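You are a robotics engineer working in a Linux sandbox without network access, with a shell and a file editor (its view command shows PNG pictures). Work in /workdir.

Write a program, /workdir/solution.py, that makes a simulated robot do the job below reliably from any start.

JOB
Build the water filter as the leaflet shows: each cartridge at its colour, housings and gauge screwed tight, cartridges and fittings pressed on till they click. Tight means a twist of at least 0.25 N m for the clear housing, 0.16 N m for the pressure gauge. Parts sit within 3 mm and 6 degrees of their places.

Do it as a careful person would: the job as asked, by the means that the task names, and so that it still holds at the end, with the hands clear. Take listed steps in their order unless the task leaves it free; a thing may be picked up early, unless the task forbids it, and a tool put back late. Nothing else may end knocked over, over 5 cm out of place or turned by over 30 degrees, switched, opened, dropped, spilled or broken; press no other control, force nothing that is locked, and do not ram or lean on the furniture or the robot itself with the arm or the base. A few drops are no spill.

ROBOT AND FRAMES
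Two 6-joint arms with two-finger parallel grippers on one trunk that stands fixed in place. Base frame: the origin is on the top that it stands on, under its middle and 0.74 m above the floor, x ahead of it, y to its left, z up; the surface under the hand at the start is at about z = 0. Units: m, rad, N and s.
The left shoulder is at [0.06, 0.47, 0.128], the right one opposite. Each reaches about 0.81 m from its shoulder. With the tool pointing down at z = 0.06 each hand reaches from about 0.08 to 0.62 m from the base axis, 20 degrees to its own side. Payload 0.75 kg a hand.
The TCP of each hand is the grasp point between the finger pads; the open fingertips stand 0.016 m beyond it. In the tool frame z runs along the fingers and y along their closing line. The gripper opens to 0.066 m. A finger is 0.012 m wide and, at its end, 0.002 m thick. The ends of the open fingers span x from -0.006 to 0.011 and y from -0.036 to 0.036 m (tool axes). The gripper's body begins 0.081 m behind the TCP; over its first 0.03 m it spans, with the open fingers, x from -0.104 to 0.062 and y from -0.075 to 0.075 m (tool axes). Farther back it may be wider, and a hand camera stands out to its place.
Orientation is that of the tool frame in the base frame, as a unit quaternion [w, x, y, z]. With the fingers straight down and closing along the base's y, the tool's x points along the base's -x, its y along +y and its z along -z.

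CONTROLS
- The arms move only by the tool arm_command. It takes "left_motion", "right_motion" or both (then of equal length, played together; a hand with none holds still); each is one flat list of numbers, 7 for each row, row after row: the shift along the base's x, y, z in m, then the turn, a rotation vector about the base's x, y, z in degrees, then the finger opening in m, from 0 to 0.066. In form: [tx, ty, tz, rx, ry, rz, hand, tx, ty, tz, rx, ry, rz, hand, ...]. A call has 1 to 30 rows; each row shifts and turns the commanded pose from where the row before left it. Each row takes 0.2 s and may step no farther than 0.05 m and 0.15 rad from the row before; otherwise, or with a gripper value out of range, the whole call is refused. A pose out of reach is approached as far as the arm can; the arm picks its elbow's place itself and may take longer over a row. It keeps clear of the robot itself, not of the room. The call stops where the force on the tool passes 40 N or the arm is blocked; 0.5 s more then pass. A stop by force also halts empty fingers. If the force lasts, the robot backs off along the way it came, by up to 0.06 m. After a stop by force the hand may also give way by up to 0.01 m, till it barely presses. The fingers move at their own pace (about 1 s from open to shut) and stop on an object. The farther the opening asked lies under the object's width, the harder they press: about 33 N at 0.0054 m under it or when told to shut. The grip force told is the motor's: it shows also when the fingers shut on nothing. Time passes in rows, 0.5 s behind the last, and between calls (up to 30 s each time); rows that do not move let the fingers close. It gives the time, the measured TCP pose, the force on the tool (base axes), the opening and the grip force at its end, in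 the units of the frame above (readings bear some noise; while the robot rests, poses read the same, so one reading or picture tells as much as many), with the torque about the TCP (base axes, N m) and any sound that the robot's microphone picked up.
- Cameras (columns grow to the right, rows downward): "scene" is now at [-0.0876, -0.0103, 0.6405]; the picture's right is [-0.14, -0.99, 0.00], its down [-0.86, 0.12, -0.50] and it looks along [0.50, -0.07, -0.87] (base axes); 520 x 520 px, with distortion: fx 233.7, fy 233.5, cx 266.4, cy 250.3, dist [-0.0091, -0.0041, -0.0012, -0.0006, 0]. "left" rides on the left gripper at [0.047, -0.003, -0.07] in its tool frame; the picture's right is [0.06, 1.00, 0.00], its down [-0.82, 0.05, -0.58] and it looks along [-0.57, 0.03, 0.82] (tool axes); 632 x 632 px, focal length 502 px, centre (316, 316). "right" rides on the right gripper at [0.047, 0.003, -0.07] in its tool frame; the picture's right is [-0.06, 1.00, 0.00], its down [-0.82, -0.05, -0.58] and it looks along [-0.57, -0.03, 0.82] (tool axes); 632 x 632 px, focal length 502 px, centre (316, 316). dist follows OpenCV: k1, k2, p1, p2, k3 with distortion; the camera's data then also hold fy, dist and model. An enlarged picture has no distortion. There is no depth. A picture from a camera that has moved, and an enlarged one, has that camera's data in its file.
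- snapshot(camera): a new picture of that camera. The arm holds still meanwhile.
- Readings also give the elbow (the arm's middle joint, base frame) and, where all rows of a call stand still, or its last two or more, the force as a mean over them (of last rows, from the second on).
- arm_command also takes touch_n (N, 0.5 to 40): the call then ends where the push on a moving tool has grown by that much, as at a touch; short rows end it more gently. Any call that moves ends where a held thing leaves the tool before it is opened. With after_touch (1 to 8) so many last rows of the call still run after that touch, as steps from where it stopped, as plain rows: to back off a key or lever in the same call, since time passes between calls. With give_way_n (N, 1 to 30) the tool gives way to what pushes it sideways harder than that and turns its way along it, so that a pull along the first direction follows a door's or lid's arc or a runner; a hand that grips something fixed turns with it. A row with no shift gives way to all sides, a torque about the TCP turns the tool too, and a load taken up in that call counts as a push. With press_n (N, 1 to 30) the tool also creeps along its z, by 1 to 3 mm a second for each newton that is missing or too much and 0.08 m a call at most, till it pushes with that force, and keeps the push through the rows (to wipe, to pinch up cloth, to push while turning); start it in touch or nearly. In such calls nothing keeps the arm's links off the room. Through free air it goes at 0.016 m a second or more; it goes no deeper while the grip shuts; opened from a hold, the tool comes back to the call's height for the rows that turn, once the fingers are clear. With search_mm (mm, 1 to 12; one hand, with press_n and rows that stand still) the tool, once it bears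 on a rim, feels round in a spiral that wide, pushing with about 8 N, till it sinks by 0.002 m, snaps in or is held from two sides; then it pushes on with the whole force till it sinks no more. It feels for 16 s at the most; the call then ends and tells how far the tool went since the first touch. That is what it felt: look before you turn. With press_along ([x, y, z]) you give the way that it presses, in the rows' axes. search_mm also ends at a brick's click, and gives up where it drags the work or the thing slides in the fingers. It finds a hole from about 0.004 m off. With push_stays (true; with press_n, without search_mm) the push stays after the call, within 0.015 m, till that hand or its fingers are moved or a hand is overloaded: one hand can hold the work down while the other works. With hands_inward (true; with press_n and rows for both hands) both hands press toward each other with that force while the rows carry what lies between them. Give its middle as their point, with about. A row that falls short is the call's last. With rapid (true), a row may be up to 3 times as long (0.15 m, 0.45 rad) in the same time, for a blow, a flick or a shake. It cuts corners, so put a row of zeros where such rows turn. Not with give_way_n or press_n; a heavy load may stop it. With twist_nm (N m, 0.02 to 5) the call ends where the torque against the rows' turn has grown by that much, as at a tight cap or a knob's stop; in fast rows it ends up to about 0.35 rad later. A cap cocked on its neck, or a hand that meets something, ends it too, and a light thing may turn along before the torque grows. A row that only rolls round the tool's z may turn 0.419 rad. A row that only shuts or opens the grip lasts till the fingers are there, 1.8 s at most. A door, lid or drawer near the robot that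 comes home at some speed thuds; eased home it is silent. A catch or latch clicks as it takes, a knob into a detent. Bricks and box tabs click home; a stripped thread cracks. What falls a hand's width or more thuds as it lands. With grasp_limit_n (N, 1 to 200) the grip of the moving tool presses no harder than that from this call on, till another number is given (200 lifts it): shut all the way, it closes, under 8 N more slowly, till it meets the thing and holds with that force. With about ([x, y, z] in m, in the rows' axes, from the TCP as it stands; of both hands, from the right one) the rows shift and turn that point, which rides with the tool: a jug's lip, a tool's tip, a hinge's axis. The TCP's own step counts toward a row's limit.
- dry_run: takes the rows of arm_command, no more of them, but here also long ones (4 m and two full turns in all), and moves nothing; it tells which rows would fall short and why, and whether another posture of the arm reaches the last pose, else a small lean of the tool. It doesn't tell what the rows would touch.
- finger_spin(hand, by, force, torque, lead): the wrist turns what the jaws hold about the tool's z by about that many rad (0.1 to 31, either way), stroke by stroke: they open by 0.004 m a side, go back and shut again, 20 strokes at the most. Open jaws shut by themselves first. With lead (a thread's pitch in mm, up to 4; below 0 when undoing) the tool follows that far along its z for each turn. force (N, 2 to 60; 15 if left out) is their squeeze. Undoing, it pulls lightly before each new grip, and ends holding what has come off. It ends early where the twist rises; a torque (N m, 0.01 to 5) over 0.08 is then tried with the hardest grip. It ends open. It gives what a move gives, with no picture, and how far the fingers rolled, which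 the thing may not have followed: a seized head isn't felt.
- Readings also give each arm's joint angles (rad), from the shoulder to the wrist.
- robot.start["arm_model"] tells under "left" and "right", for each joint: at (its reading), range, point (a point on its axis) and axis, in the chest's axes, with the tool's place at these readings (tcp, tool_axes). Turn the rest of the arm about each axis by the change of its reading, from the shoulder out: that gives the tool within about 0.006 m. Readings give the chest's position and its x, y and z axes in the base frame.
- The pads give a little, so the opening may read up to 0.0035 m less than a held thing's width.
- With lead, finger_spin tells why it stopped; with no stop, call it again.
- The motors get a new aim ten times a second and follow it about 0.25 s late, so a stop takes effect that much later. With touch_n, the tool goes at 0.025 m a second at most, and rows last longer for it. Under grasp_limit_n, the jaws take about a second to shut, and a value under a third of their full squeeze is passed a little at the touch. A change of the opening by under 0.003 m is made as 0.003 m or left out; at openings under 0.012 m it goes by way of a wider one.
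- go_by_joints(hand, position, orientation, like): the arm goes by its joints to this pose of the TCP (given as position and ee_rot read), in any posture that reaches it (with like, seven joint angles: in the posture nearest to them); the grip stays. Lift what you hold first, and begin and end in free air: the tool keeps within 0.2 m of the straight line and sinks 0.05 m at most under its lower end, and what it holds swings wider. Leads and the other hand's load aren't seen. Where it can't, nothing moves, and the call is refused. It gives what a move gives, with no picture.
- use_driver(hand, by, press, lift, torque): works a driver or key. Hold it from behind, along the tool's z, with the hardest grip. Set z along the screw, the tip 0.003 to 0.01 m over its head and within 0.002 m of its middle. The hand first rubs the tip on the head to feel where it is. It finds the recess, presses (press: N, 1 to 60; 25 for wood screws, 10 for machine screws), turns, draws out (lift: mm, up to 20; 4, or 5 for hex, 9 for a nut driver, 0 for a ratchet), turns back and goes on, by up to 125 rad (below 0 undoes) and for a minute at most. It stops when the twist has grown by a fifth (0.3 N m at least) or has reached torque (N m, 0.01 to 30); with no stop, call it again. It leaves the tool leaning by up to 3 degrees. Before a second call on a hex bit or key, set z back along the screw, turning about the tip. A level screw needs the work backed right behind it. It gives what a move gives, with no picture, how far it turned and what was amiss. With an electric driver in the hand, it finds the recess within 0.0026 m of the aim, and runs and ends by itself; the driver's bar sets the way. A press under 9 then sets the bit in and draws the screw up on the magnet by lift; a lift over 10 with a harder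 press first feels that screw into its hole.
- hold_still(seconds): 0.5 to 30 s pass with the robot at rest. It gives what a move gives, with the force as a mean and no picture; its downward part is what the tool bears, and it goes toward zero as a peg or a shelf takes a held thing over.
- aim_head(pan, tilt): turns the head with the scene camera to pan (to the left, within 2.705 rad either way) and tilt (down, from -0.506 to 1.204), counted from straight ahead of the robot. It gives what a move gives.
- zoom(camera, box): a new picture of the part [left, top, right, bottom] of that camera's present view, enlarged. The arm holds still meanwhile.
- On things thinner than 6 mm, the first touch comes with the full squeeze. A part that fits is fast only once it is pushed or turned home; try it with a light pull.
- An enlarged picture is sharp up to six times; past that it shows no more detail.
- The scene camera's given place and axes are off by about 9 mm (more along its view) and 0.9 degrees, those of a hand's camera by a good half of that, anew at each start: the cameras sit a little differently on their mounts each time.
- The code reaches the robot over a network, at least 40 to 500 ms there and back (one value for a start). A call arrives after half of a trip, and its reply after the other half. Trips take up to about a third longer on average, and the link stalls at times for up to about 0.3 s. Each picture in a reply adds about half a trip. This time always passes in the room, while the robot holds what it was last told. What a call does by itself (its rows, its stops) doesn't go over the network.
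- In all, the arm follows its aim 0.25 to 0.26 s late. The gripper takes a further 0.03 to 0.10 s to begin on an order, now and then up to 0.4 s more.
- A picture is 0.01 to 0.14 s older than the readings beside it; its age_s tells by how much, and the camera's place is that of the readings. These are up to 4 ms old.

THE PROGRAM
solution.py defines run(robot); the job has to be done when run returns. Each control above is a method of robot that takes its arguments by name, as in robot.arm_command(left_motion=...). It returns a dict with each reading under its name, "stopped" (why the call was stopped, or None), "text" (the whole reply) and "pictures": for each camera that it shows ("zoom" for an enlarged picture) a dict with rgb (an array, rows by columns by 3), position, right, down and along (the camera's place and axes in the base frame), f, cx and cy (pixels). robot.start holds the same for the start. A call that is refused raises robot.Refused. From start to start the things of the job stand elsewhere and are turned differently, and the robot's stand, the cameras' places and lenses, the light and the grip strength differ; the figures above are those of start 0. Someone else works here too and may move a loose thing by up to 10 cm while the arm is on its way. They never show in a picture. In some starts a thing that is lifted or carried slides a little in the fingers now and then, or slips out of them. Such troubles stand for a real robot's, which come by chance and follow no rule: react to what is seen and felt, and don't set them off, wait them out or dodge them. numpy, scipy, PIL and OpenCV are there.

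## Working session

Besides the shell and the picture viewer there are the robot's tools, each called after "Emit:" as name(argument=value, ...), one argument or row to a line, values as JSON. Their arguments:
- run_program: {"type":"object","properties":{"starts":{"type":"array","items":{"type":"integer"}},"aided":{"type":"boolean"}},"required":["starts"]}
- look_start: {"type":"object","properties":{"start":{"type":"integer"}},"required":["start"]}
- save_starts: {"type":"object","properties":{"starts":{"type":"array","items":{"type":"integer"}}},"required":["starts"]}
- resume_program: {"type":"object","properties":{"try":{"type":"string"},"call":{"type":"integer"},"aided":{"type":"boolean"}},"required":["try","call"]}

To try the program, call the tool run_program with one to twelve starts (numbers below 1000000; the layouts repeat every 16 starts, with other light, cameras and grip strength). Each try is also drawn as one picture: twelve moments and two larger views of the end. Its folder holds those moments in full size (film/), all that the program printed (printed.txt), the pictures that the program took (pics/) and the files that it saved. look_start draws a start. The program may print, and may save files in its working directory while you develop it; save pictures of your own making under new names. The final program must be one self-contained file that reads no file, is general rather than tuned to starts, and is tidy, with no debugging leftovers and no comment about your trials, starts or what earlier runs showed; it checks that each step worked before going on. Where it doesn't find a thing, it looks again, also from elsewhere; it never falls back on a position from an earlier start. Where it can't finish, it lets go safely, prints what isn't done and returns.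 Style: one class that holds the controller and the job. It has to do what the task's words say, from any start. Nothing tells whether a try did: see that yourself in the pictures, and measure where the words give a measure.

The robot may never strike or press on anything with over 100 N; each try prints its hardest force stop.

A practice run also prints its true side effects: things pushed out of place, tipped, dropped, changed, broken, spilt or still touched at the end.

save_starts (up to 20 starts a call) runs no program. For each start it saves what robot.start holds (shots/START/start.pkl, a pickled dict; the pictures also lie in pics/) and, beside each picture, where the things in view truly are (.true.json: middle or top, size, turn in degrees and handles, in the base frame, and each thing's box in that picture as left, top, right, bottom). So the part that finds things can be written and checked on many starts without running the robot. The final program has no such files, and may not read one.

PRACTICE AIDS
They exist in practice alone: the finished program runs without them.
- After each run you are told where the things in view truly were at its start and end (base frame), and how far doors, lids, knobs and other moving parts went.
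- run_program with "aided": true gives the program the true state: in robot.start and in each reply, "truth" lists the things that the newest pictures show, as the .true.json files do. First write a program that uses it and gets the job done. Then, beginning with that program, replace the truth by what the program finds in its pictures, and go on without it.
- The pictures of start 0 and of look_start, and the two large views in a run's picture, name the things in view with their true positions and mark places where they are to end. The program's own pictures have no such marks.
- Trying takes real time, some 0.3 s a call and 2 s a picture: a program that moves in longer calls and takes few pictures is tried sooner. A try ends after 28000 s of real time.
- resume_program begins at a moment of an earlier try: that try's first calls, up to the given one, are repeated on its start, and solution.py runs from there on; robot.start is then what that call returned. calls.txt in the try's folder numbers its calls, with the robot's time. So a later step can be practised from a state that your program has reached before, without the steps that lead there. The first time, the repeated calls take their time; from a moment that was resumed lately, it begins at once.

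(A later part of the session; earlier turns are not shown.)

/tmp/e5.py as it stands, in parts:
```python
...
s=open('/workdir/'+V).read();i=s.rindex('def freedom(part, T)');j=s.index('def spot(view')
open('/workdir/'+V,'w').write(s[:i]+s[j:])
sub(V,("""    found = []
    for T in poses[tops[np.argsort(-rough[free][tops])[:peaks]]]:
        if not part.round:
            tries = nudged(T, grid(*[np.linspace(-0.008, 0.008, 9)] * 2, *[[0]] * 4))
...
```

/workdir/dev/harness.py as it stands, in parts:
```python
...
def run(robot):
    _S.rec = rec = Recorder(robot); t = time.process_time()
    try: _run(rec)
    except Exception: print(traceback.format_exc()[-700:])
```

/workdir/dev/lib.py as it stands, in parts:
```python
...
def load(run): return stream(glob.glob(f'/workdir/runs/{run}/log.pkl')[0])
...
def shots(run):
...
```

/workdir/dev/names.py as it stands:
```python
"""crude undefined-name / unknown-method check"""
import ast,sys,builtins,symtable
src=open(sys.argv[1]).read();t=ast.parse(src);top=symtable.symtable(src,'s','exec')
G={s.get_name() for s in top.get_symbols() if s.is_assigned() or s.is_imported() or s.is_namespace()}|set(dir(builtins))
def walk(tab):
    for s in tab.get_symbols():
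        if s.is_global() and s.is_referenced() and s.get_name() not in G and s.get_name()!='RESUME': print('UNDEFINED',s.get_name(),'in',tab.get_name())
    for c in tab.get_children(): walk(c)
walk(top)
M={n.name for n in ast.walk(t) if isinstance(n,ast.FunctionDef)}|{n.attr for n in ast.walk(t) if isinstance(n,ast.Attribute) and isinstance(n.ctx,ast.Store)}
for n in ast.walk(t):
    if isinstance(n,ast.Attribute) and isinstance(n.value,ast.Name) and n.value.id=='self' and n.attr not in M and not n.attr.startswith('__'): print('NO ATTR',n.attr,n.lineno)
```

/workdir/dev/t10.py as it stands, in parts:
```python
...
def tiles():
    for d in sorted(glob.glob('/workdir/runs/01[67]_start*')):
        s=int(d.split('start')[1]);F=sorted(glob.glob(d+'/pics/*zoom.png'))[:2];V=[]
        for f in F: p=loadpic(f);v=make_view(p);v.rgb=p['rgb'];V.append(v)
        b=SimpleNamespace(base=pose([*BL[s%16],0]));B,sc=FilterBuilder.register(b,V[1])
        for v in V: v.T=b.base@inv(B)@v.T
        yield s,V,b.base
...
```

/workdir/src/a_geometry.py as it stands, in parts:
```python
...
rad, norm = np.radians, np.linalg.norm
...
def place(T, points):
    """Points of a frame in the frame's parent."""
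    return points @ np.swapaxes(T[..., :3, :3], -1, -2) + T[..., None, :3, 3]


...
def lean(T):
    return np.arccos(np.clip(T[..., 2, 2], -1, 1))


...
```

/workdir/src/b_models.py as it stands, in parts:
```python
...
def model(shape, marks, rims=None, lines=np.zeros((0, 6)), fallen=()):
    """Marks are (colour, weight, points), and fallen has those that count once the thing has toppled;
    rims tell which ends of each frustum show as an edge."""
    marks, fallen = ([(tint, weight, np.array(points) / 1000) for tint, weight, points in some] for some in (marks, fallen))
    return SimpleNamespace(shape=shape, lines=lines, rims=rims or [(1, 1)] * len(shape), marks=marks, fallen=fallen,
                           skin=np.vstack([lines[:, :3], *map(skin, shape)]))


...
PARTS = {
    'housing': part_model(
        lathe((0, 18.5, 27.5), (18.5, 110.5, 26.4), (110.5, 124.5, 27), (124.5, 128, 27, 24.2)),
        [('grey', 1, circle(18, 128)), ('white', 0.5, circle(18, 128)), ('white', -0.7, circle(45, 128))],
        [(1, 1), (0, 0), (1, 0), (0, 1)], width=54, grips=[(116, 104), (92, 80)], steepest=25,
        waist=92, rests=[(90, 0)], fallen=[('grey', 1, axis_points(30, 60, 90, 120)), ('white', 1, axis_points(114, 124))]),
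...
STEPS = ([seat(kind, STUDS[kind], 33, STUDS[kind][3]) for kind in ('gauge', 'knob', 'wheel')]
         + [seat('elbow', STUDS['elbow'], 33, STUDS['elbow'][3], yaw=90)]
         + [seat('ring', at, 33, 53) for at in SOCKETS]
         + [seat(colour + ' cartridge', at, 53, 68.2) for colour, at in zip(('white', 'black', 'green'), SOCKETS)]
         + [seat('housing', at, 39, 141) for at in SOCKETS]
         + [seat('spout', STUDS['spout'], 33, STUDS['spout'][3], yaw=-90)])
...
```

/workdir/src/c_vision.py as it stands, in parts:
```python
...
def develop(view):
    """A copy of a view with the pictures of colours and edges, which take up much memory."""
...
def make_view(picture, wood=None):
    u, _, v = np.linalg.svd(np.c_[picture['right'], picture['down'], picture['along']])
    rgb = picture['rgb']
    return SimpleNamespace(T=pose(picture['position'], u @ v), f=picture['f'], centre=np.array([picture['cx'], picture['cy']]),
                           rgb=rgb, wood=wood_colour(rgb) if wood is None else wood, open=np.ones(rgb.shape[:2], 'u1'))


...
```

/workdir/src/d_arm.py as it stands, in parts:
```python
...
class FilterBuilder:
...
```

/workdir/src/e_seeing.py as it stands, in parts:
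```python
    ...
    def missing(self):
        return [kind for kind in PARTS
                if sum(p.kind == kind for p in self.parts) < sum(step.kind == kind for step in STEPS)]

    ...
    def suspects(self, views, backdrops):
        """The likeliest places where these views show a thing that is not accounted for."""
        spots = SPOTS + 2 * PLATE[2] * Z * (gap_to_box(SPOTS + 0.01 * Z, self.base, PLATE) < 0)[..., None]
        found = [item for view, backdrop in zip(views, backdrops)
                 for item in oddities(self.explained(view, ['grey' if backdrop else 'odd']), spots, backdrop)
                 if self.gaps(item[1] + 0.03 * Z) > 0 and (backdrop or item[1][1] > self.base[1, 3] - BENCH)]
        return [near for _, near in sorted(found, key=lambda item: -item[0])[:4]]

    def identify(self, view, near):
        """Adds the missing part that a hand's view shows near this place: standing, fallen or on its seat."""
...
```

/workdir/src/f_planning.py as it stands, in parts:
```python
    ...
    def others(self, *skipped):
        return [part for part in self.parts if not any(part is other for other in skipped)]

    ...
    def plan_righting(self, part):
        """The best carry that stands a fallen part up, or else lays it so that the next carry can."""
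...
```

```bash
cd /workdir; cat dev/harness.py dev/mk.sh dev/x7.py dev/fake.py dev/ts.sh; cat dev/ev.py dev/lib.py; cat dev/t60.py dev/t63.py; ls; ls dev
```

```text
import pickle, time, traceback, os, copy
np.set_printoptions(precision=4, suppress=True, linewidth=150)
class Stream:
    def __init__(s, name): s.f = open(name, 'wb'); s.n = 0
    def append(s, x): pickle.dump(x, s.f); s.f.flush(); s.n += 1
    def __len__(s): return s.n
class Recorder:
    def __init__(s, robot): s._r = robot; s.log = Stream('log.pkl'); s.start = robot.start; s.Refused = robot.Refused; s.log.append(('start', {}, s.pack(robot.start))); s.truth = robot.start.get('truth')
    def pack(s, r):
        d = dict(r); d['pictures'] = {c: dict(p, rgb=cv2.imencode('.png', p['rgb'])[1]) for c, p in r.get('pictures', {}).items()}; return d
    def __getattr__(s, name):
        def f(**kw):
            try: r = getattr(s._r, name)(**kw)
            except s.Refused as e: s.log.append((name, kw, str(e))); raise
            s.log.append((name, kw, s.pack(r)))
            if r.get('pictures'): s.truth = r.get('truth')
            h = [l for l in r['text'].split('\n') if l.startswith(('heard', 'stopped', 'fingers rolled')) or 'first touch' in l or 'out of reach' in l]
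            if h: LOG('   ', name[:4], '|'.join(x.replace('stopped in row', 'row').replace('tool went since the first touch', 'went')[:95] for x in h))
            return r
        return f
_TR = open('trace.txt', 'w'); _S = SimpleNamespace(rec=None, states={}, off=0)
def LOG(*a): print(len(_S.rec.log) - 1 + _S.off, *a, file=_TR, flush=True)
_NAME = {'gauge': 'pressure gauge', 'knob': 'blue knob', 'wheel': 'yellow month wheel', 'elbow': 'inlet elbow', 'ring': 'red seal ring', 'housing': 'clear housing', 'spout': 'swan neck spout'}
def mm(v): return '[' + ' '.join('%.1f' % (1000 * x) for x in v) + ']'
def terr(b, part, T=None):
    T = part.T if T is None else T
    B = pose([min((.265, .315, .365), key=lambda x: abs(x - _S.B0[0, 3])), min((0, -.05), key=lambda y: abs(y - _S.B0[1, 3])), 0]); T = B @ inv(_S.B0) @ T
    c = place(T, np.array([{'elbow': .0075, 'spout': .0255}.get(part.kind, 0), 0, part.model.skin[:, 2].max() / 2 + .0003 * (part.kind == 'ring')]))[0]
    L = [t for t in _S.rec.truth or [] if t['name'] == _NAME.get(part.kind, part.kind)]
    if not L: return f'at{mm(c)} lean{np.degrees(lean(T)):.0f}'
    t = min(L, key=lambda t: norm(c - t['centre']))
    return f"err{mm(c - t['centre'])} lean{np.degrees(lean(T)):.0f}/{t.get('tilt')}" + ('' if part.model.round else f" dyaw{(np.degrees(heading(T[:3, 0])) - t['yaw'] + (180 if part.kind == 'spout' else 0)) % 360 - 180:.1f}")
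def traced(name, fmt):
    f = getattr(FilterBuilder, name)
    def g(self, *a, **k):
        _S.q = []; r = f(self, *a, **k)
        try: LOG(' ', name, fmt(self, r, *a, **k), *['q%.2f' % q for q in _S.q[-1:]])
        except Exception as e: LOG(name, 'fmt failed', repr(e))
        return r
    setattr(FilterBuilder, name, g)
def _q(f):
    def g(*a, **k): r = f(*a, **k); _S.q.append(r[1]); return r
    return g
_S.q = []; search = _q(search); fit = _q(fit); _S.events = Stream('events.pkl')
traced('locate', lambda b, r, v, p: terr(b, p))
traced('check_hold', lambda b, r, a, v: terr(b, a.load) + f' w{b.width(a):.4f}')
traced('base_in', lambda b, r, v: mm(origin(r) - origin(_S.B0)))
traced('find_base', lambda b, r: setattr(_S, 'B0', b.base) or '')
traced('inspect', lambda b, r, a, p: f'rel{mm(origin(r))} ' + terr(b, p) + ('' if p.model.round else f' yaw{np.degrees(heading(r[:3, 0])):.1f}'))
traced('settle', lambda b, r, *a, **k: mm(r))
traced('plan', lambda b, p, s: f"{p.arm.hand} {s.kind} at {p.part.T[:2, 3].round(3)} tilt{np.degrees(np.pi - lean(p.part.T @ p.grip.T)):.0f} c{p.cost:.1f} {'seat' if p.seat else f'relay{p.target[:2, 3].round(2)} L{np.degrees(lean(p.part.T)):.0f}>{np.degrees(lean(p.target)):.0f} t{np.degrees(np.pi - lean(p.target @ p.grip.T)):.0f}'}")
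_ex = FilterBuilder.examine
def _examine(self, near, doubtful=None):
    old = list(self.parts); _ex(self, near, doubtful)
    LOG('  examine', near[:2].round(2), doubtful.kind if doubtful else '', [p.kind + ' ' + terr(self, p) + ' seat' * bool(p.seat) for p in self.parts if not any(p is o for o in old)])
FilterBuilder.examine = _examine
traced('calibrate', lambda b, r, a: f'{a.hand} {np.degrees(a.errors[0]).round(1)} {mm(a.errors[1, :3])} {mm(a.errors[2, :3])}')
traced('survey', lambda b, r, *a: f'missing {b.missing()}')
traced('follow_base', lambda b, r: mm(origin(b.base) - origin(_S.B0)))
traced('tighten', lambda b, r, a, t: f'{r} {b.twist(a):.2f}')
def _dump(self):
    d = {k: v for k, v in self.__dict__.items() if k not in ('robot', 'reading', 'parts', 'arms', 'backdrops')}
    d['backdrops'] = []
    d['parts'] = [dict(vars(p), model=None, seat=None if p.seat is None else [s is p.seat for s in STEPS].index(True)) for p in self.parts]
    d['arms'] = [SimpleNamespace(**dict(vars(a), load=None if a.load is None else [p is a.load for p in self.parts].index(True))) for a in self.arms]
    d['B0'] = _S.B0
    return pickle.dumps(d)
def _evented(name):
    f = getattr(FilterBuilder, name)
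    def g(self, *a):
        part = [i for i, p in enumerate(self.parts) for x in a if x is p]
        _S.events.append((name, len(_S.rec.log) - 1 + 2 * (name == 'inspect'), part[0] if part else None, _dump(self)))
        return f(self, *a)
    setattr(FilterBuilder, name, g)
for _n in ('locate', 'check_hold', 'inspect', 'base_in', 'identify'): _evented(_n)
_adv = FilterBuilder.advance
def _advance(self, seat):
    _S.states[len(_S.rec.log) - 1 + _S.off] = _dump(self)
    pickle.dump(_S.states, open('states.pkl', 'wb'))
    if len(_S.states) == 1: pickle.dump(self.backdrops, open('backdrops.pkl', 'wb'))
    LOG('==', seat.kind, 't%.0f cpu%.0f' % (self.reading['t'], time.process_time()))
    try: _adv(self, seat)
    except Setback as e: LOG('SETBACK', e); raise
FilterBuilder.advance = _advance
if 'RESUME' in globals():
    def _prepare(self):
        d = pickle.loads(pickle.load(open(f'/workdir/runs/{RESUME[0]}/states.pkl', 'rb'))[RESUME[1]]); _S.off = RESUME[1]
        d['parts'] = [SimpleNamespace(**dict(p, model=PARTS[p['kind']], seat=None if p['seat'] is None else STEPS[p['seat']])) for p in d['parts']]
        self.__dict__.update(d); _S.B0 = d['B0']; self.backdrops = pickle.load(open(f'/workdir/runs/{RESUME[0]}/backdrops.pkl', 'rb'))
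    FilterBuilder.prepare = _prepare
_run = run
def run(robot):
    _S.rec = rec = Recorder(robot); t = time.process_time()
    try: _run(rec)
    except Exception: print(traceback.format_exc()[-700:])
#!/bin/bash
# mk.sh [extra python lines] [experiment file] -> dev solution with harness
cd /workdir; (cat src/*.py; echo; echo "$1"; cat dev/harness.py; [ -n "$2" ] && cat "$2") > solution.py; mkdir -p /tmp/chk; cd /tmp/chk; python /workdir/solution.py && python /workdir/dev/names.py /workdir/solution.py && wc -l /workdir/solution.py

def fill(self, seat, n=5):
    for _ in range(n):
        if self.filled(seat): return True
        try: self.free_hands(); self.advance(seat)
        except Setback as e: pass
    return self.filled(seat)
def drop(self, kind, rng):
    part = next(p for p in self.parts if p.kind == kind and not p.seat); m = part.model
    costs = np.array([m.costs + self.grasp_costs(arm, part, part.T) for arm in self.arms])
    side, grip, yaw = np.unravel_index(costs.argmin(), costs.shape); arm = self.arms[side]
    self.park_all(); self.take(arm, part, m.grasps[grip, yaw], m.standoffs[grip]); self.withdraw(arm, self.tool(arm), 0)
    spots = self.free_spots(part); spots = spots[spots[:, 1] * arm.side < -0.05]
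    room = np.array([min([norm(s - origin(p.T)) for p in self.others(part)] + [0.12, gap_to_box(s[None], self.base, PLATE)[0]]) for s in spots])
    for s in spots[np.argsort(-room + rng.normal(size=len(room)) * 0.01)][:20]:
        T = tool_pose(s + (0.075 + self.tool(arm)[2, 3] - 0.015) * Z, bearing(arm, s) + rng.uniform(-1, 1), rng.uniform(0.15, 0.6))
        if reaches(arm, T): break
    self.travel(arm, T); a = rng.uniform(0, 6.28); arm.load = None; arm.opening = WIDEST
    self.send(arm, [[0.02 * np.cos(a), 0.02 * np.sin(a), 0, 0, 0, 0, WIDEST]] * 2); self.forget_aim(arm)
    part.T = pose(s); self.park_all(); found = []
    for box in self.tiles:
        self.scene_view(box); found += [t for t in _S.rec.truth if t['name'] == _NAME.get(kind, kind)]
    if found: part.T = pose(np.array(min(found, key=lambda t: (not t.get('tilt'), norm(s - t['centre'])))['centre']) * [1, 1, 0])
    self.look_over(origin(part.T) + 0.015 * Z)
    t = [t for t in _S.rec.truth if t['name'] == _NAME.get(kind, kind)]
    _S.events.append(('fallen', len(_S.rec.log) - 1, [p is part for p in self.parts].index(True), _dump(self)))
    LOG('DROP', kind, s.round(2), t and {k: v for k, v in min(t, key=lambda t: norm(origin(part.T) - t['centre'])).items() if k in ('centre', 'tilt', 'yaw')})
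def build(self):
    self.prepare(); rng = np.random.default_rng(int(abs(self.base[0, 3]) * 1e7))
    print('spout', fill(self, STEPS[-1])); self.free_hands(); self.park_all(); self.survey()
    for kind in ['gauge', 'knob', 'wheel', 'elbow', ['white cartridge', 'housing', 'black cartridge', 'green cartridge'][rng.integers(4)]]:
        try: drop(self, kind, rng)
        except (Setback, StopIteration) as e: LOG('drop failed', kind, e); self.free_hands()
FilterBuilder.build = build
from lib import *
class Replay:
    def __init__(s,run): s.L=load(run);s.i=0;s.start=unpack(s.L[0][2]);s.Refused=RuntimeError
    def __getattr__(s,name):
        def f(**kw):
            s.i+=1;assert s.L[s.i][0]==name,(s.i,name,s.L[s.i][0]);return unpack(s.L[s.i][2])
        return f
if __name__=='__main__':
  for run in sys.argv[1:]:
    b=FilterBuilder(Replay(run));b.calibrate=lambda a:1/0
    try: b.prepare()
    except ZeroDivisionError: pass
    print(run,origin(b.base),origin(b.leaflet),[(p.kind[:5],*origin(p.T)[:2].round(2).tolist()) for p in b.parts] if '111' in run else '')
    for arm in b.arms:
        targets = origin(b.base) + 0.04 * Z - arm.side * np.outer([0, 0.07, 0.14], Y)
        poses = b.viewpoints(arm, targets, [0, 30, -30, 60, -60, 90, -90, 120, -120], [0, 15, -20], [0.26, 0.22, 0.18]);print(len(poses),origin(poses[:1]),np.degrees(inverse(arm,poses[:1])).round())
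#!/bin/bash
# compact trace: ts.sh run [from] [to]
awk -v a=${2:-0} -v b=${3:-99999} '$1>=a && $1<=b' runs/$1/trace.txt | sed -E 's/^[0-9]+ +(settle|base_in|locate|check_hold|inspect|arm_|fing|survey|plan|follow_base|tighten)/\1/; s/\|row 5[^|]*//; s/the (left|right) went: /went/; s/check_hold/hold/; s/follow_base /F/; s/row [0-9]+ \((left|right) hand\): //; s/; the commanded.*//; s/settle /s/; s/base_in /B/; s/locate /loc /; s/survey missing \[\].*//; s/lean/L/; s/arm_ //; s/fing fingers //; s/stopped: the twist at the wrist rose to the torque asked for/TIGHT/; s/heard: //; s/ cpu[0-9]+//; s/ err/ /; s/ seat$//' | tr '\n' ' ' | sed -E 's/([0-9]+ == )/\n\1/g; s/  +/ /g'; echo
from t35 import *
def restore(state,old=False,mounts=None):
    b=FilterBuilder.__new__(FilterBuilder);d=pickle.loads(state)
    d['parts']=[SimpleNamespace(**dict(p,model=PARTS[p['kind']],seat=None if p['seat'] is None else STEPS[p['seat']])) for p in d['parts']]
    b.last_places=[];b.backdrops=[];b.__dict__.update(d)
    for a in b.arms: a.load=None if a.load is None else b.parts[a.load]
    return b
def replay(run,kinds=None,names=('locate','check_hold','inspect'),only=None):
    S={s.i:s for s in shots(run)}
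    for name,i,pi,state in stream(f'/workdir/runs/{run}/events.pkl'):
        if name not in names or i not in S or (only and i not in only): continue
        b=restore(state);s=S[i];arm=b.arms[s.h=='right'];part=arm.load if pi is None else b.parts[pi]
        if kinds and (part is None or part.kind not in kinds): continue
        if run[:3]=='032':
            m=(inv(s.read)@make_view(s.pic).T)[:3,:3];arm.errors[1]=np.r_[m.T@arm.errors[1,:3],m.T@arm.errors[1,3:]]
        arm,v=handview(b,s)
        yield name,s,b,arm,v,part
def apply(name,b,arm,v,part):
    try: {'locate':lambda:b.locate(v,part),'check_hold':lambda:b.check_hold(arm,v),'inspect':lambda:b.inspect(arm,part)}[name]();return True
    except Setback: return False
def trueerr(b,s,part):
    B=pose([min((.265,.315,.365),key=lambda x:abs(x-b.B0[0,3])),min((0,-.05),key=lambda y:abs(y-b.B0[1,3])),0]);T=B@inv(b.B0)@part.T
    c=place(T,np.array([{'elbow':.0075,'spout':.0255}.get(part.kind,0),0,part.model.skin[:,2].max()/2]))[0]
    L=[t for t in s.truth or [] if t['name']==NAME.get(part.kind,part.kind)]
    if not L: return '-'
    t=min(L,key=lambda t:norm(c-t['centre']));return f"{(1e3*(c-t['centre'])).round(1)} L{np.degrees(lean(T)):.0f}/{t.get('tilt')}"
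if __name__=='__main__':
    ims=[]
    for run in sys.argv[2:]:
        for name,s,b,arm,v,part in replay(run,sys.argv[1].split(',')):
            ok=apply(name,b,arm,v,part);q=score(v,part.model,part.T[None],max(.0002/pixel_size(v,part.T),1))[0]
            print(run[4:],s.i,name[:5],ok or 'FAIL',trueerr(b,s,part),'q%.2f'%q)
            s.pic['rgb']=(np.exp(v.shade)-25).clip(0,255).astype('u1')
            ims.append(label(tile(s,v,part.model,[(part.T,(255,0,255))]),f'{s.i} {q:.2f}'))
    sheet(ims[::max(len(ims)//12,1)][:12],4,330)
import sys,glob,pickle,time,re;sys.path.insert(0,'/workdir/dev')
exec(''.join(open(f).read() for f in sorted(glob.glob('/workdir/src/*.py'))))
from PIL import Image
np.set_printoptions(precision=4,suppress=True,linewidth=170)
def unpack(r):
    if isinstance(r,str): return r
    d=dict(r);d['pictures']={c:dict(p,rgb=cv2.imdecode(p['rgb'],1)) for c,p in r['pictures'].items()};return d
def stream(path):
    f=open(path,'rb');out=[]
    try:
        while True: out.append(pickle.load(f))
    except (EOFError,pickle.UnpicklingError): pass
    return out[0] if len(out)==1 and isinstance(out[0],list) else out
def load(run): return stream(glob.glob(f'/workdir/runs/{run}/log.pkl')[0])
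def readpose(d,h): return pose(d[h+'_position'],Rotation.from_quat(np.roll(d[h+'_ee_rot'],-1)).as_matrix())
def shots(run):
    st={};out=[]
    for i,(name,kw,r) in enumerate(load(run)):
        if isinstance(r,str): continue
        st.update(r)
        if name in('snapshot','zoom'):
            p=list(unpack(r)['pictures'].values())[0];h=kw['camera']
            out.append(SimpleNamespace(i=i,name=name,h=h,pic=p,truth=r.get('truth'),st=dict(st),read=readpose(st,h) if h!='scene' else None))
    return out
def dots(im,px,col=(255,0,255),k=1,r=1):
    for u in px: cv2.circle(im,tuple(((u+.5)*k).clip(-9999,9999).astype(int).tolist()),r,col,-1)
def draw(im,view,m,T,col=(255,0,255),others=None,k=1,r=1): dots(im,project(view,place(T,edges_of(view,m,T,others)[0])),col,k,r)
def sheet(ims,cols,size,f='/workdir/dev/a.png'):
    ims=[cv2.resize(i,(size,size),interpolation=cv2.INTER_AREA) for i in ims];ims+=[ims[0]*0]*(-len(ims)%cols)
    Image.fromarray(np.vstack([np.hstack(ims[i:i+cols]) for i in range(0,len(ims),cols)])).save(f)
def label(im,t): cv2.putText(im,t,(4,22),0,.75,(255,255,0),2);return im
def attach(P,shape):
    d=np.stack([abs(gap_to_shape(P,shape[j:j+1])) for j in range(len(shape))],1);j=d.argmin(1);s=shape[j]
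    ax=s[:,3:6]-s[:,:3];t=((P-s[:,:3])*ax).sum(1)/(ax*ax).sum(1);u=P-s[:,:3]-t[:,None]*ax;r=norm(u,axis=1)
    return j,t,u/r[:,None],(s[:,8]>0)&(abs(r-s[:,8])<1e-4),d.min(1)<1e-4
def rebuild(at,shape):
    j,t,u,bore,on=at;s=shape[j];r=np.where(bore,s[:,8],s[:,6]+t*(s[:,7]-s[:,6]))
    return s[:,:3]+t[:,None]*(s[:,3:6]-s[:,:3])+r[:,None]*u

about_z=lambda a:about(Z,a)
wrap=lambda a:(a+np.pi)%(2*np.pi)-np.pi
def plot(series,w=750,h=190,grid_=.5):
    im=np.full((h,w,3),255,'u1');lo=min(np.min(s) for s,_ in series)-.05;hi=max(np.max(s) for s,_ in series)+.05
    Y_=lambda v:((hi-np.asarray(v))/(hi-lo)*(h-1)).astype(int)
    for g in np.arange(np.ceil(lo/grid_)*grid_,hi,grid_): cv2.line(im,(0,int(Y_(g))),(w,int(Y_(g))),(215,215,215),1)
    for s,c in series:
        P=np.c_[np.linspace(3,w-3,len(s)).astype(int),Y_(s)];cv2.polylines(im,[P.astype('i4')],False,c,1,cv2.LINE_AA)
        for p in P: cv2.circle(im,tuple(p.tolist()),1,c,-1)
    cv2.rectangle(im,(0,0),(w-1,h-1),(0,0,0),1);return im
from ev import *
data=[];ims=[]
for d in sorted(glob.glob('/workdir/runs/038_start*')):
    run=d.split('/')[-1];S=shots(run);I={s.i:k for k,s in enumerate(S)}
    for name,i,pi,state in stream(d+'/events.pkl'):
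        if name!='fallen' or i not in I: continue
        b=restore(state);s=S[I[i]];part=b.parts[pi]
        if s.h=='scene': print('no hand view',run,i);continue
        arm,v=handview(b,s);t=min([t for t in s.truth if t['name']==NAME.get(part.kind,part.kind)],key=lambda t:norm(origin(part.T)-t['centre']))
        sc=[x for x in S[:I[i]] if x.h=='scene'][-4:];V=[make_view(x.pic) for x in sc]
        for x in V: x.T=b.scene_fix@x.T
        B=pose([min((.265,.315,.365),key=lambda x:abs(x-b.B0[0,3])),min((0,-.05),key=lambda y:abs(y-b.B0[1,3])),0]);c=place(b.B0@inv(B),np.array(t['centre']))[0]
        data.append(SimpleNamespace(run=run,i=i,kind=part.kind,pi=pi,state=state,view=v.plain,scene=V,t=t,c=c))
pickle.dump(data,open('/tmp/fallen.pkl','wb'))
print(data[0].t)
for d in sorted(data,key=lambda d:d.kind):
    v=d.view;c=project(v,d.c[None])[0];h=(.04 if d.kind in('gauge','knob','wheel','elbow') else .075)/pixel_size(v,pose(d.c));k=110/h
    ims.append(label(cv2.warpAffine(v.rgb,np.array([[k,0,110-c[0]*k],[0,k,110-c[1]*k]]),(220,220),flags=cv2.INTER_CUBIC),f"{d.run[-3:]} {d.t['tilt']}"))
sheet(ims,6,220)
from ev import *
data=pickle.load(open('/tmp/fallen.pkl','rb'));rng=np.random.default_rng(1)
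def face(view,part,T):
    eye = place(inv(T), origin(view.T))[0]
    if abs(eye[2] - part.height / 2) < part.height / 2 + 0.4 * norm(eye): return '-'
    rings = np.array([circle(radius, part.height * (eye[2] > 0), 24) for radius in (0.0015, 0.0075)])
    c, seen = pick(view, blur(view.rgb,1), project(view, place(T, rings)));c=np.log(c.sum(-1)+15.)
    return '%s%.2f/%.2f'%('T' if eye[2]>0 else 'F',np.median(c[1])-np.median(c[0]),c[1].std())+('' if seen.all() else '!')
if __name__=='__main__':
  for d in sorted(data,key=lambda d:d.kind):
    if d.kind not in('knob','wheel'): continue
    b=restore(d.state);m=PARTS[d.kind];near=d.c*[1,1,0]+np.r_[rng.uniform(-.012,.012,2),0];oth=moved(b.base,BASE.shape);v=develop(d.view)
    R=[resting(v,m,[shifted(r,near)],.024,oth) for r in m.rests]
    print(d.run[-3:],d.kind[:7],d.t['tilt'],[face(v,m,r[0]) for r in R])
  for run in '037_start113 037_start115 037_start122 037_start125 038_start129 038_start130 038_start131 038_start132 038_start137 038_start139'.split():
    o=[]
    for name,s,b,arm,v,part in replay(run,['knob','wheel','white cartridge','black cartridge','green cartridge'],names=('locate',)):
        apply(name,b,arm,v,part);o.append(part.kind[:2]+face(v,part.model,part.T))
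    print(run,*o)
dev
pics
runs
shots
solution.py
src
start0
D17.pkl
G.pkl
a.png
b.png
c.png
c2.pkl
cal.pkl
cal1.py
cal17.pkl
cal2.py
cal3.py
cal4.py
cal5.py
calls.py
col.py
core.py
edge.py
edit.py
ev.py
fake.py
fing.pkl
harness.py
hyst.py
hyst2.py
kin.py
lag.py
lib.py
lib0.py
lib1.py
lib2.py
lib3.py
m0.png
m1.png
meas.py
mk.sh
mont.py
names.py
o1.txt
o2.txt
rs.sh
t1.py
t10.py
t11.py
t12.py
t13.py
t14.py
t2.py
t20.py
t21.py
t22.py
t23.py
t24.py
t25.py
t26.py
t27.py
t28.py
t29.py
t3.py
t30.py
t31.py
t32.py
t33.py
t34.py
t35.py
t36.py
t37.py
t38.py
t39.py
t4.py
t40.py
t41.py
t42.py
t43.py
t44.py
t45.py
t46.py
t47.py
t48.py
t49.py
t5.py
t50.py
t51.py
t52.py
t53.py
t54.py
t55.py
t56.py
t57.py
t58.py
t59.py
t6.py
t60.py
t61.py
t62.py
t63.py
t7.py
t8.py
t9.py
t_000_left.png
t_000_right.png
t_078_right.png
t_081_right.png
t_083_right.png
t_086_right.png
t_088_right.png
t_091_right.png
t_093_right.png
t_095_right.png
t_098_right.png
t_100_right.png
t_103_right.png
t_105_right.png
t_107_right.png
t_109_right.png
t_112_right.png
t_114_right.png
t_118_left.png
t_120_left.png
t_123_left.png
t_125_left.png
t_128_left.png
t_130_left.png
t_132_left.png
t_135_left.png
t_137_left.png
t_139_left.png
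t_142_left.png
t_144_left.png
t_146_left.png
t_149_left.png
t_151_left.png
t_153_left.png
tab.py
tab.txt
test.py
tq.py
ts.sh
util.py
x1.py
x2.py
x3.py
x4.py
x5.py
x6.py
x7.py
```

```bash
cd /workdir/dev; cat t35.py | head -30; cat > t64.py <<'E'
from ev import *
data=pickle.load(open('/tmp/fallen.pkl','rb'));rng=np.random.default_rng(1)
def rest2(state):
    b=FilterBuilder.__new__(FilterBuilder);d=pickle.loads(state)
    d['parts']=[SimpleNamespace(**dict(dict(pushes=0),**dict(p,model=PARTS[p['kind']],seat=None if p['seat'] is None else STEPS[p['seat']]))) for p in d['parts']]
    b.last_places=[];b.backdrops=[];b.__dict__.update(d)
    for a in b.arms: a.load=None
    return b
if __name__=='__main__':
  B={}
  for d in data[int(sys.argv[1])::int(sys.argv[2])]:
    b=rest2(d.state);part=b.parts[d.pi];b.parts=b.others(part)
    if d.run not in B:
        sc=[s for s in shots(d.run) if s.name=='zoom'][:40];L=load(d.run)
        sc=[s for s in sc if np.allclose(L[s.i][1]['box'],b.tiles[0]) or np.allclose(L[s.i][1]['box'],b.tiles[1])]
        V=[make_view(x.pic) for x in sc[3:5]]
        for x in V: x.T=b.scene_fix@x.T
        B[d.run]=V
    b.backdrops=B[d.run];t=time.process_time()
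    views=[develop(v) for v in d.scene[-2:]]
    S=b.suspects(views,b.backdrops);t1=time.process_time()
    dist=[round(1e3*norm(s[:2]-d.c[:2])) for s in S]
    near=S[int(np.argmin(dist))] if dist and min(dist)<30 else d.c*[1,1,0]
    n=len(b.parts);b.identify(develop(d.view),near);t2=time.process_time()
    o=f'{d.run[-3:]} {d.kind[:7]} {d.t["tilt"]} miss{len(b.missing())} sus{dist} {t1-t:.1f}s id {t2-t1:.1f}s '
    if len(b.parts)>n:
        p=b.parts[-1];c=place(p.T,np.array([{'elbow':.0075}.get(p.kind,0),0,p.model.height/2]))[0]
        o+=f'{p.kind} L{np.degrees(lean(p.T)):.0f} e{(1e3*(c-d.c)).round(0)}'
        if lean(p.T)>rad(15):
            try:
                pl=b.plan_righting(p);o+=f' plan {pl.arm.hand} c{pl.cost:.1f} w{pl.grip.width*1e3:.0f} t{np.degrees(pl.grip.tilt):.0f}>{np.degrees(np.pi-lean(pl.target@pl.grip.T)):.0f} L>{np.degrees(lean(pl.target)):.0f}'
            except Setback as e: o+=' '+str(e)
            o+=f' {time.process_time()-t2:.1f}s'
    print(o,flush=True)
E
(timeout 550 python t64.py 0 2 > o1.txt 2>&1 &  timeout 550 python t64.py 1 2 > o2.txt 2>&1; wait); cat o1.txt o2.txt
```

```text
from t24 import *
NAME={'gauge': 'pressure gauge', 'knob': 'blue knob', 'wheel': 'yellow month wheel', 'elbow': 'inlet elbow', 'ring': 'red seal ring', 'housing': 'clear housing', 'spout': 'swan neck spout'}
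def truepose(b,s,kind,near=None):
    m=PARTS[kind];L=[t for t in s.truth if t['name']==NAME.get(kind,kind)]
    if not L: return None,None
    F=b.base@inv(frameB(b));t=L[0] if near is None else min(L,key=lambda t:norm(place(F,np.array(t['centre']))[0]-near))
    T=spun(pose(np.array(t['centre'])),rad(t['yaw']+(180 if kind=='elbow' else 0)))@pose(-np.array([{'elbow': .0075, 'spout': .0255}.get(kind, 0),0,m.skin[:,2].max()/2]))
    return F@T,t
def crop(im,v,T,m,k=3,half=110):
    c=project(v,place(T,m.skin.mean(0)))[0];x,y=(c.clip(half,632-half)-half).astype(int);return x,y
def tile(s,v,m,fits,half=130,k=2):
    x,y=crop(None,v,fits[0][0],m,half=half);im=cv2.resize(s.pic['rgb'],None,fx=k,fy=k,interpolation=cv2.INTER_CUBIC)
    im=(255*(im/255.)**.7).astype('u1')
    for T,col in fits: draw(im,v,m,T,col,k=k)
    return im[k*y:k*(y+2*half),k*x:k*(x+2*half)].copy()
def events(run,word,kind):
    out=[];cur=None
    for l in open(f'/workdir/runs/{run}/trace.txt'):
        w=l.split()
        if w[1]=='==': cur=l
        if w[1]==word and cur and kind in cur: out.append(int(w[0]))
    return out
if __name__=='__main__':
  kind=sys.argv[1];ims=[]
  for run in sys.argv[2:]:
    S={s.i:s for s in shots(run)}
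    for word in('locate','check_hold','inspect'):
        for i in events(run,word,kind)[:1]:
            s=S[i];b=builder(run,i);arm,v=handview(b,s);T,t=truepose(b,s,kind)
            T2=refine(v,PARTS[kind],T,[.002,.002,.0005,.01,.01,.02],widths=(8,5,3,2))
129 gauge 90 miss0 sus[18, 503, 507, 541] 0.3s id 0.6s gauge L93 e[-0.  3. -1.] plan left c2.3 w40 t-45>45 L>3 1.4s
129 wheel 180 miss0 sus[5, 527, 130, 447] 0.2s id 0.2s wheel L180 e[-1.  1.  1.] plan left c16.7 w30 t-45>45 L>90 2.7s
129 housing 0 miss0 sus[54, 315, 21, 205] 0.3s id 0.9s housing L0 e[ 0. -1.  2.]
130 wheel 180 miss1 sus[4, 4, 245, 286] 0.2s id 0.5s wheel L180 e[-1.  1. -0.] plan right c16.0 w29 t-45>45 L>90 2.8s
130 green c 90 miss1 sus[2, 254, 166, 268] 0.3s id 1.4s green cartridge L91 e[4. 0. 1.] plan left c4.5 w36 t-30>52 L>9 0.9s
131 knob 180 miss0 sus[4, 734, 251, 211] 0.2s id 0.3s knob L180 e[ 0. -0. -1.] plan right c16.2 w33 t-45>45 L>90 2.5s
131 elbow 97 miss0 sus[6, 6, 351, 394] 0.2s id 0.8s elbow L97 e[ 0. -1.  1.] plan right c3.3 w41 t45>45 L>7 0.9s
132 gauge 90 miss0 sus[11, 478, 588, 7] 0.2s id 0.5s gauge L91 e[-2. -4. -1.] plan left c4.4 w40 t-30>52 L>9 2.0s
132 wheel 83 miss0 sus[426, 1, 331, 356] 0.3s id 0.4s wheel L88 e[-0.  0.  0.] plan left c3.8 w29 t-38>45 L>5 3.6s
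132 black c 0 miss0 sus[20, 541, 214, 298] 0.2s id 1.0s black cartridge L0 e[-1. -1. -0.]
137 knob 0 miss0 sus[5, 496, 481, 494] 0.2s id 0.3s knob L0 e[ 2. -0. -2.]
137 elbow 97 miss0 sus[4, 203, 449, 439] 0.2s id 0.7s elbow L96 e[-0.  2.  2.] plan left c15.7 w38 t15>0 L>96 1.5s
139 gauge 180 miss0 sus[16, 547, 570, 942] 0.2s id 0.5s gauge L180 e[-1. -1. -2.] plan left c16.6 w40 t-38>52 L>90 3.0s
139 wheel 180 miss0 sus[6, 477, 515, 368] 0.3s id 0.3s wheel L180 e[0. 0. 1.] plan left c16.4 w29 t-45>45 L>90 3.7s
129 knob 66 miss0 sus[5, 94, 620, 93] 0.3s id 0.5s knob L67 e[ 1.  2. -0.] plan right c20.8 w34 t15>15 L>67 1.4s
129 elbow 97 miss0 sus[6, 438, 239, 373] 0.3s id 0.7s elbow L96 e[-1. -0.  2.] plan left c14.8 w37 t0>0 L>96 1.4s
130 gauge 90 miss1 sus[420, 388, 448, 16] 0.3s id 1.0s gauge L88 e[-1. -0. -0.] plan left c18.2 w40 t15>15 L>88 1.0s
130 elbow 97 miss1 sus[7, 494, 514, 279] 0.3s id 1.0s elbow L95 e[1. 1. 3.] plan left c15.2 w41 t15>15 L>95 0.8s
131 gauge 90 miss0 sus[8, 493, 527] 0.3s id 0.6s gauge L93 e[-0.  1. -1.] plan left c3.6 w40 t-38>52 L>3 1.1s
131 wheel 83 miss0 sus[2, 617, 163, 410] 0.3s id 0.2s wheel L87 e[-1. -0.  0.] plan left c3.5 w29 t-30>52 L>5 1.0s
131 white c 61 miss0 sus[24, 256, 256, 589] 0.2s id 0.8s white cartridge L64 e[ 0. -1.  0.] plan left c2.2 w36 t-15>52 L>3 0.8s
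132 knob 67 miss0 sus[6, 6, 363, 536] 0.2s id 0.3s knob L67 e[-5. -4. -0.] plan left c16.3 w34 t-30>15 L>68 2.1s
132 elbow 97 miss0 sus[3, 607, 446, 632] 0.3s id 1.0s elbow L96 e[-1. -2.  1.] plan left c2.3 w40 t-45>52 L>1 1.9s
137 gauge 90 miss0 sus[6, 469, 475, 499] 0.3s id 0.6s gauge L93 e[ 0.  1. -2.] plan left c6.1 w40 t38>45 L>10 2.0s
137 wheel 0 miss0 sus[2, 369, 248, 381] 0.4s id 0.4s wheel L0 e[ 1. -0. -0.]
137 white c 90 miss0 sus[12, 138, 174, 507] 0.4s id 1.2s white cartridge L87 e[1. 2. 2.] plan left c2.7 w36 t45>45 L>3 1.8s
139 knob 0 miss0 sus[1, 190, 242, 521] 0.3s id 0.5s knob L0 e[ 0.  2. -3.]
139 green c 90 miss1 sus[14, 136, 359, 373] 0.3s id 1.9s green cartridge L91 e[ 0. -0.  1.] plan left c17.2 w36 t15>15 L>91 1.6s
```

```bash
cd /workdir; cp -r src /tmp/src_039; dev/mk.sh; df -h /workdir | tail -1; du -sh runs
```

```text
1865 /workdir/solution.py
/dev/vda        252G  7.1G   75G   9% /
5.3G	runs
```

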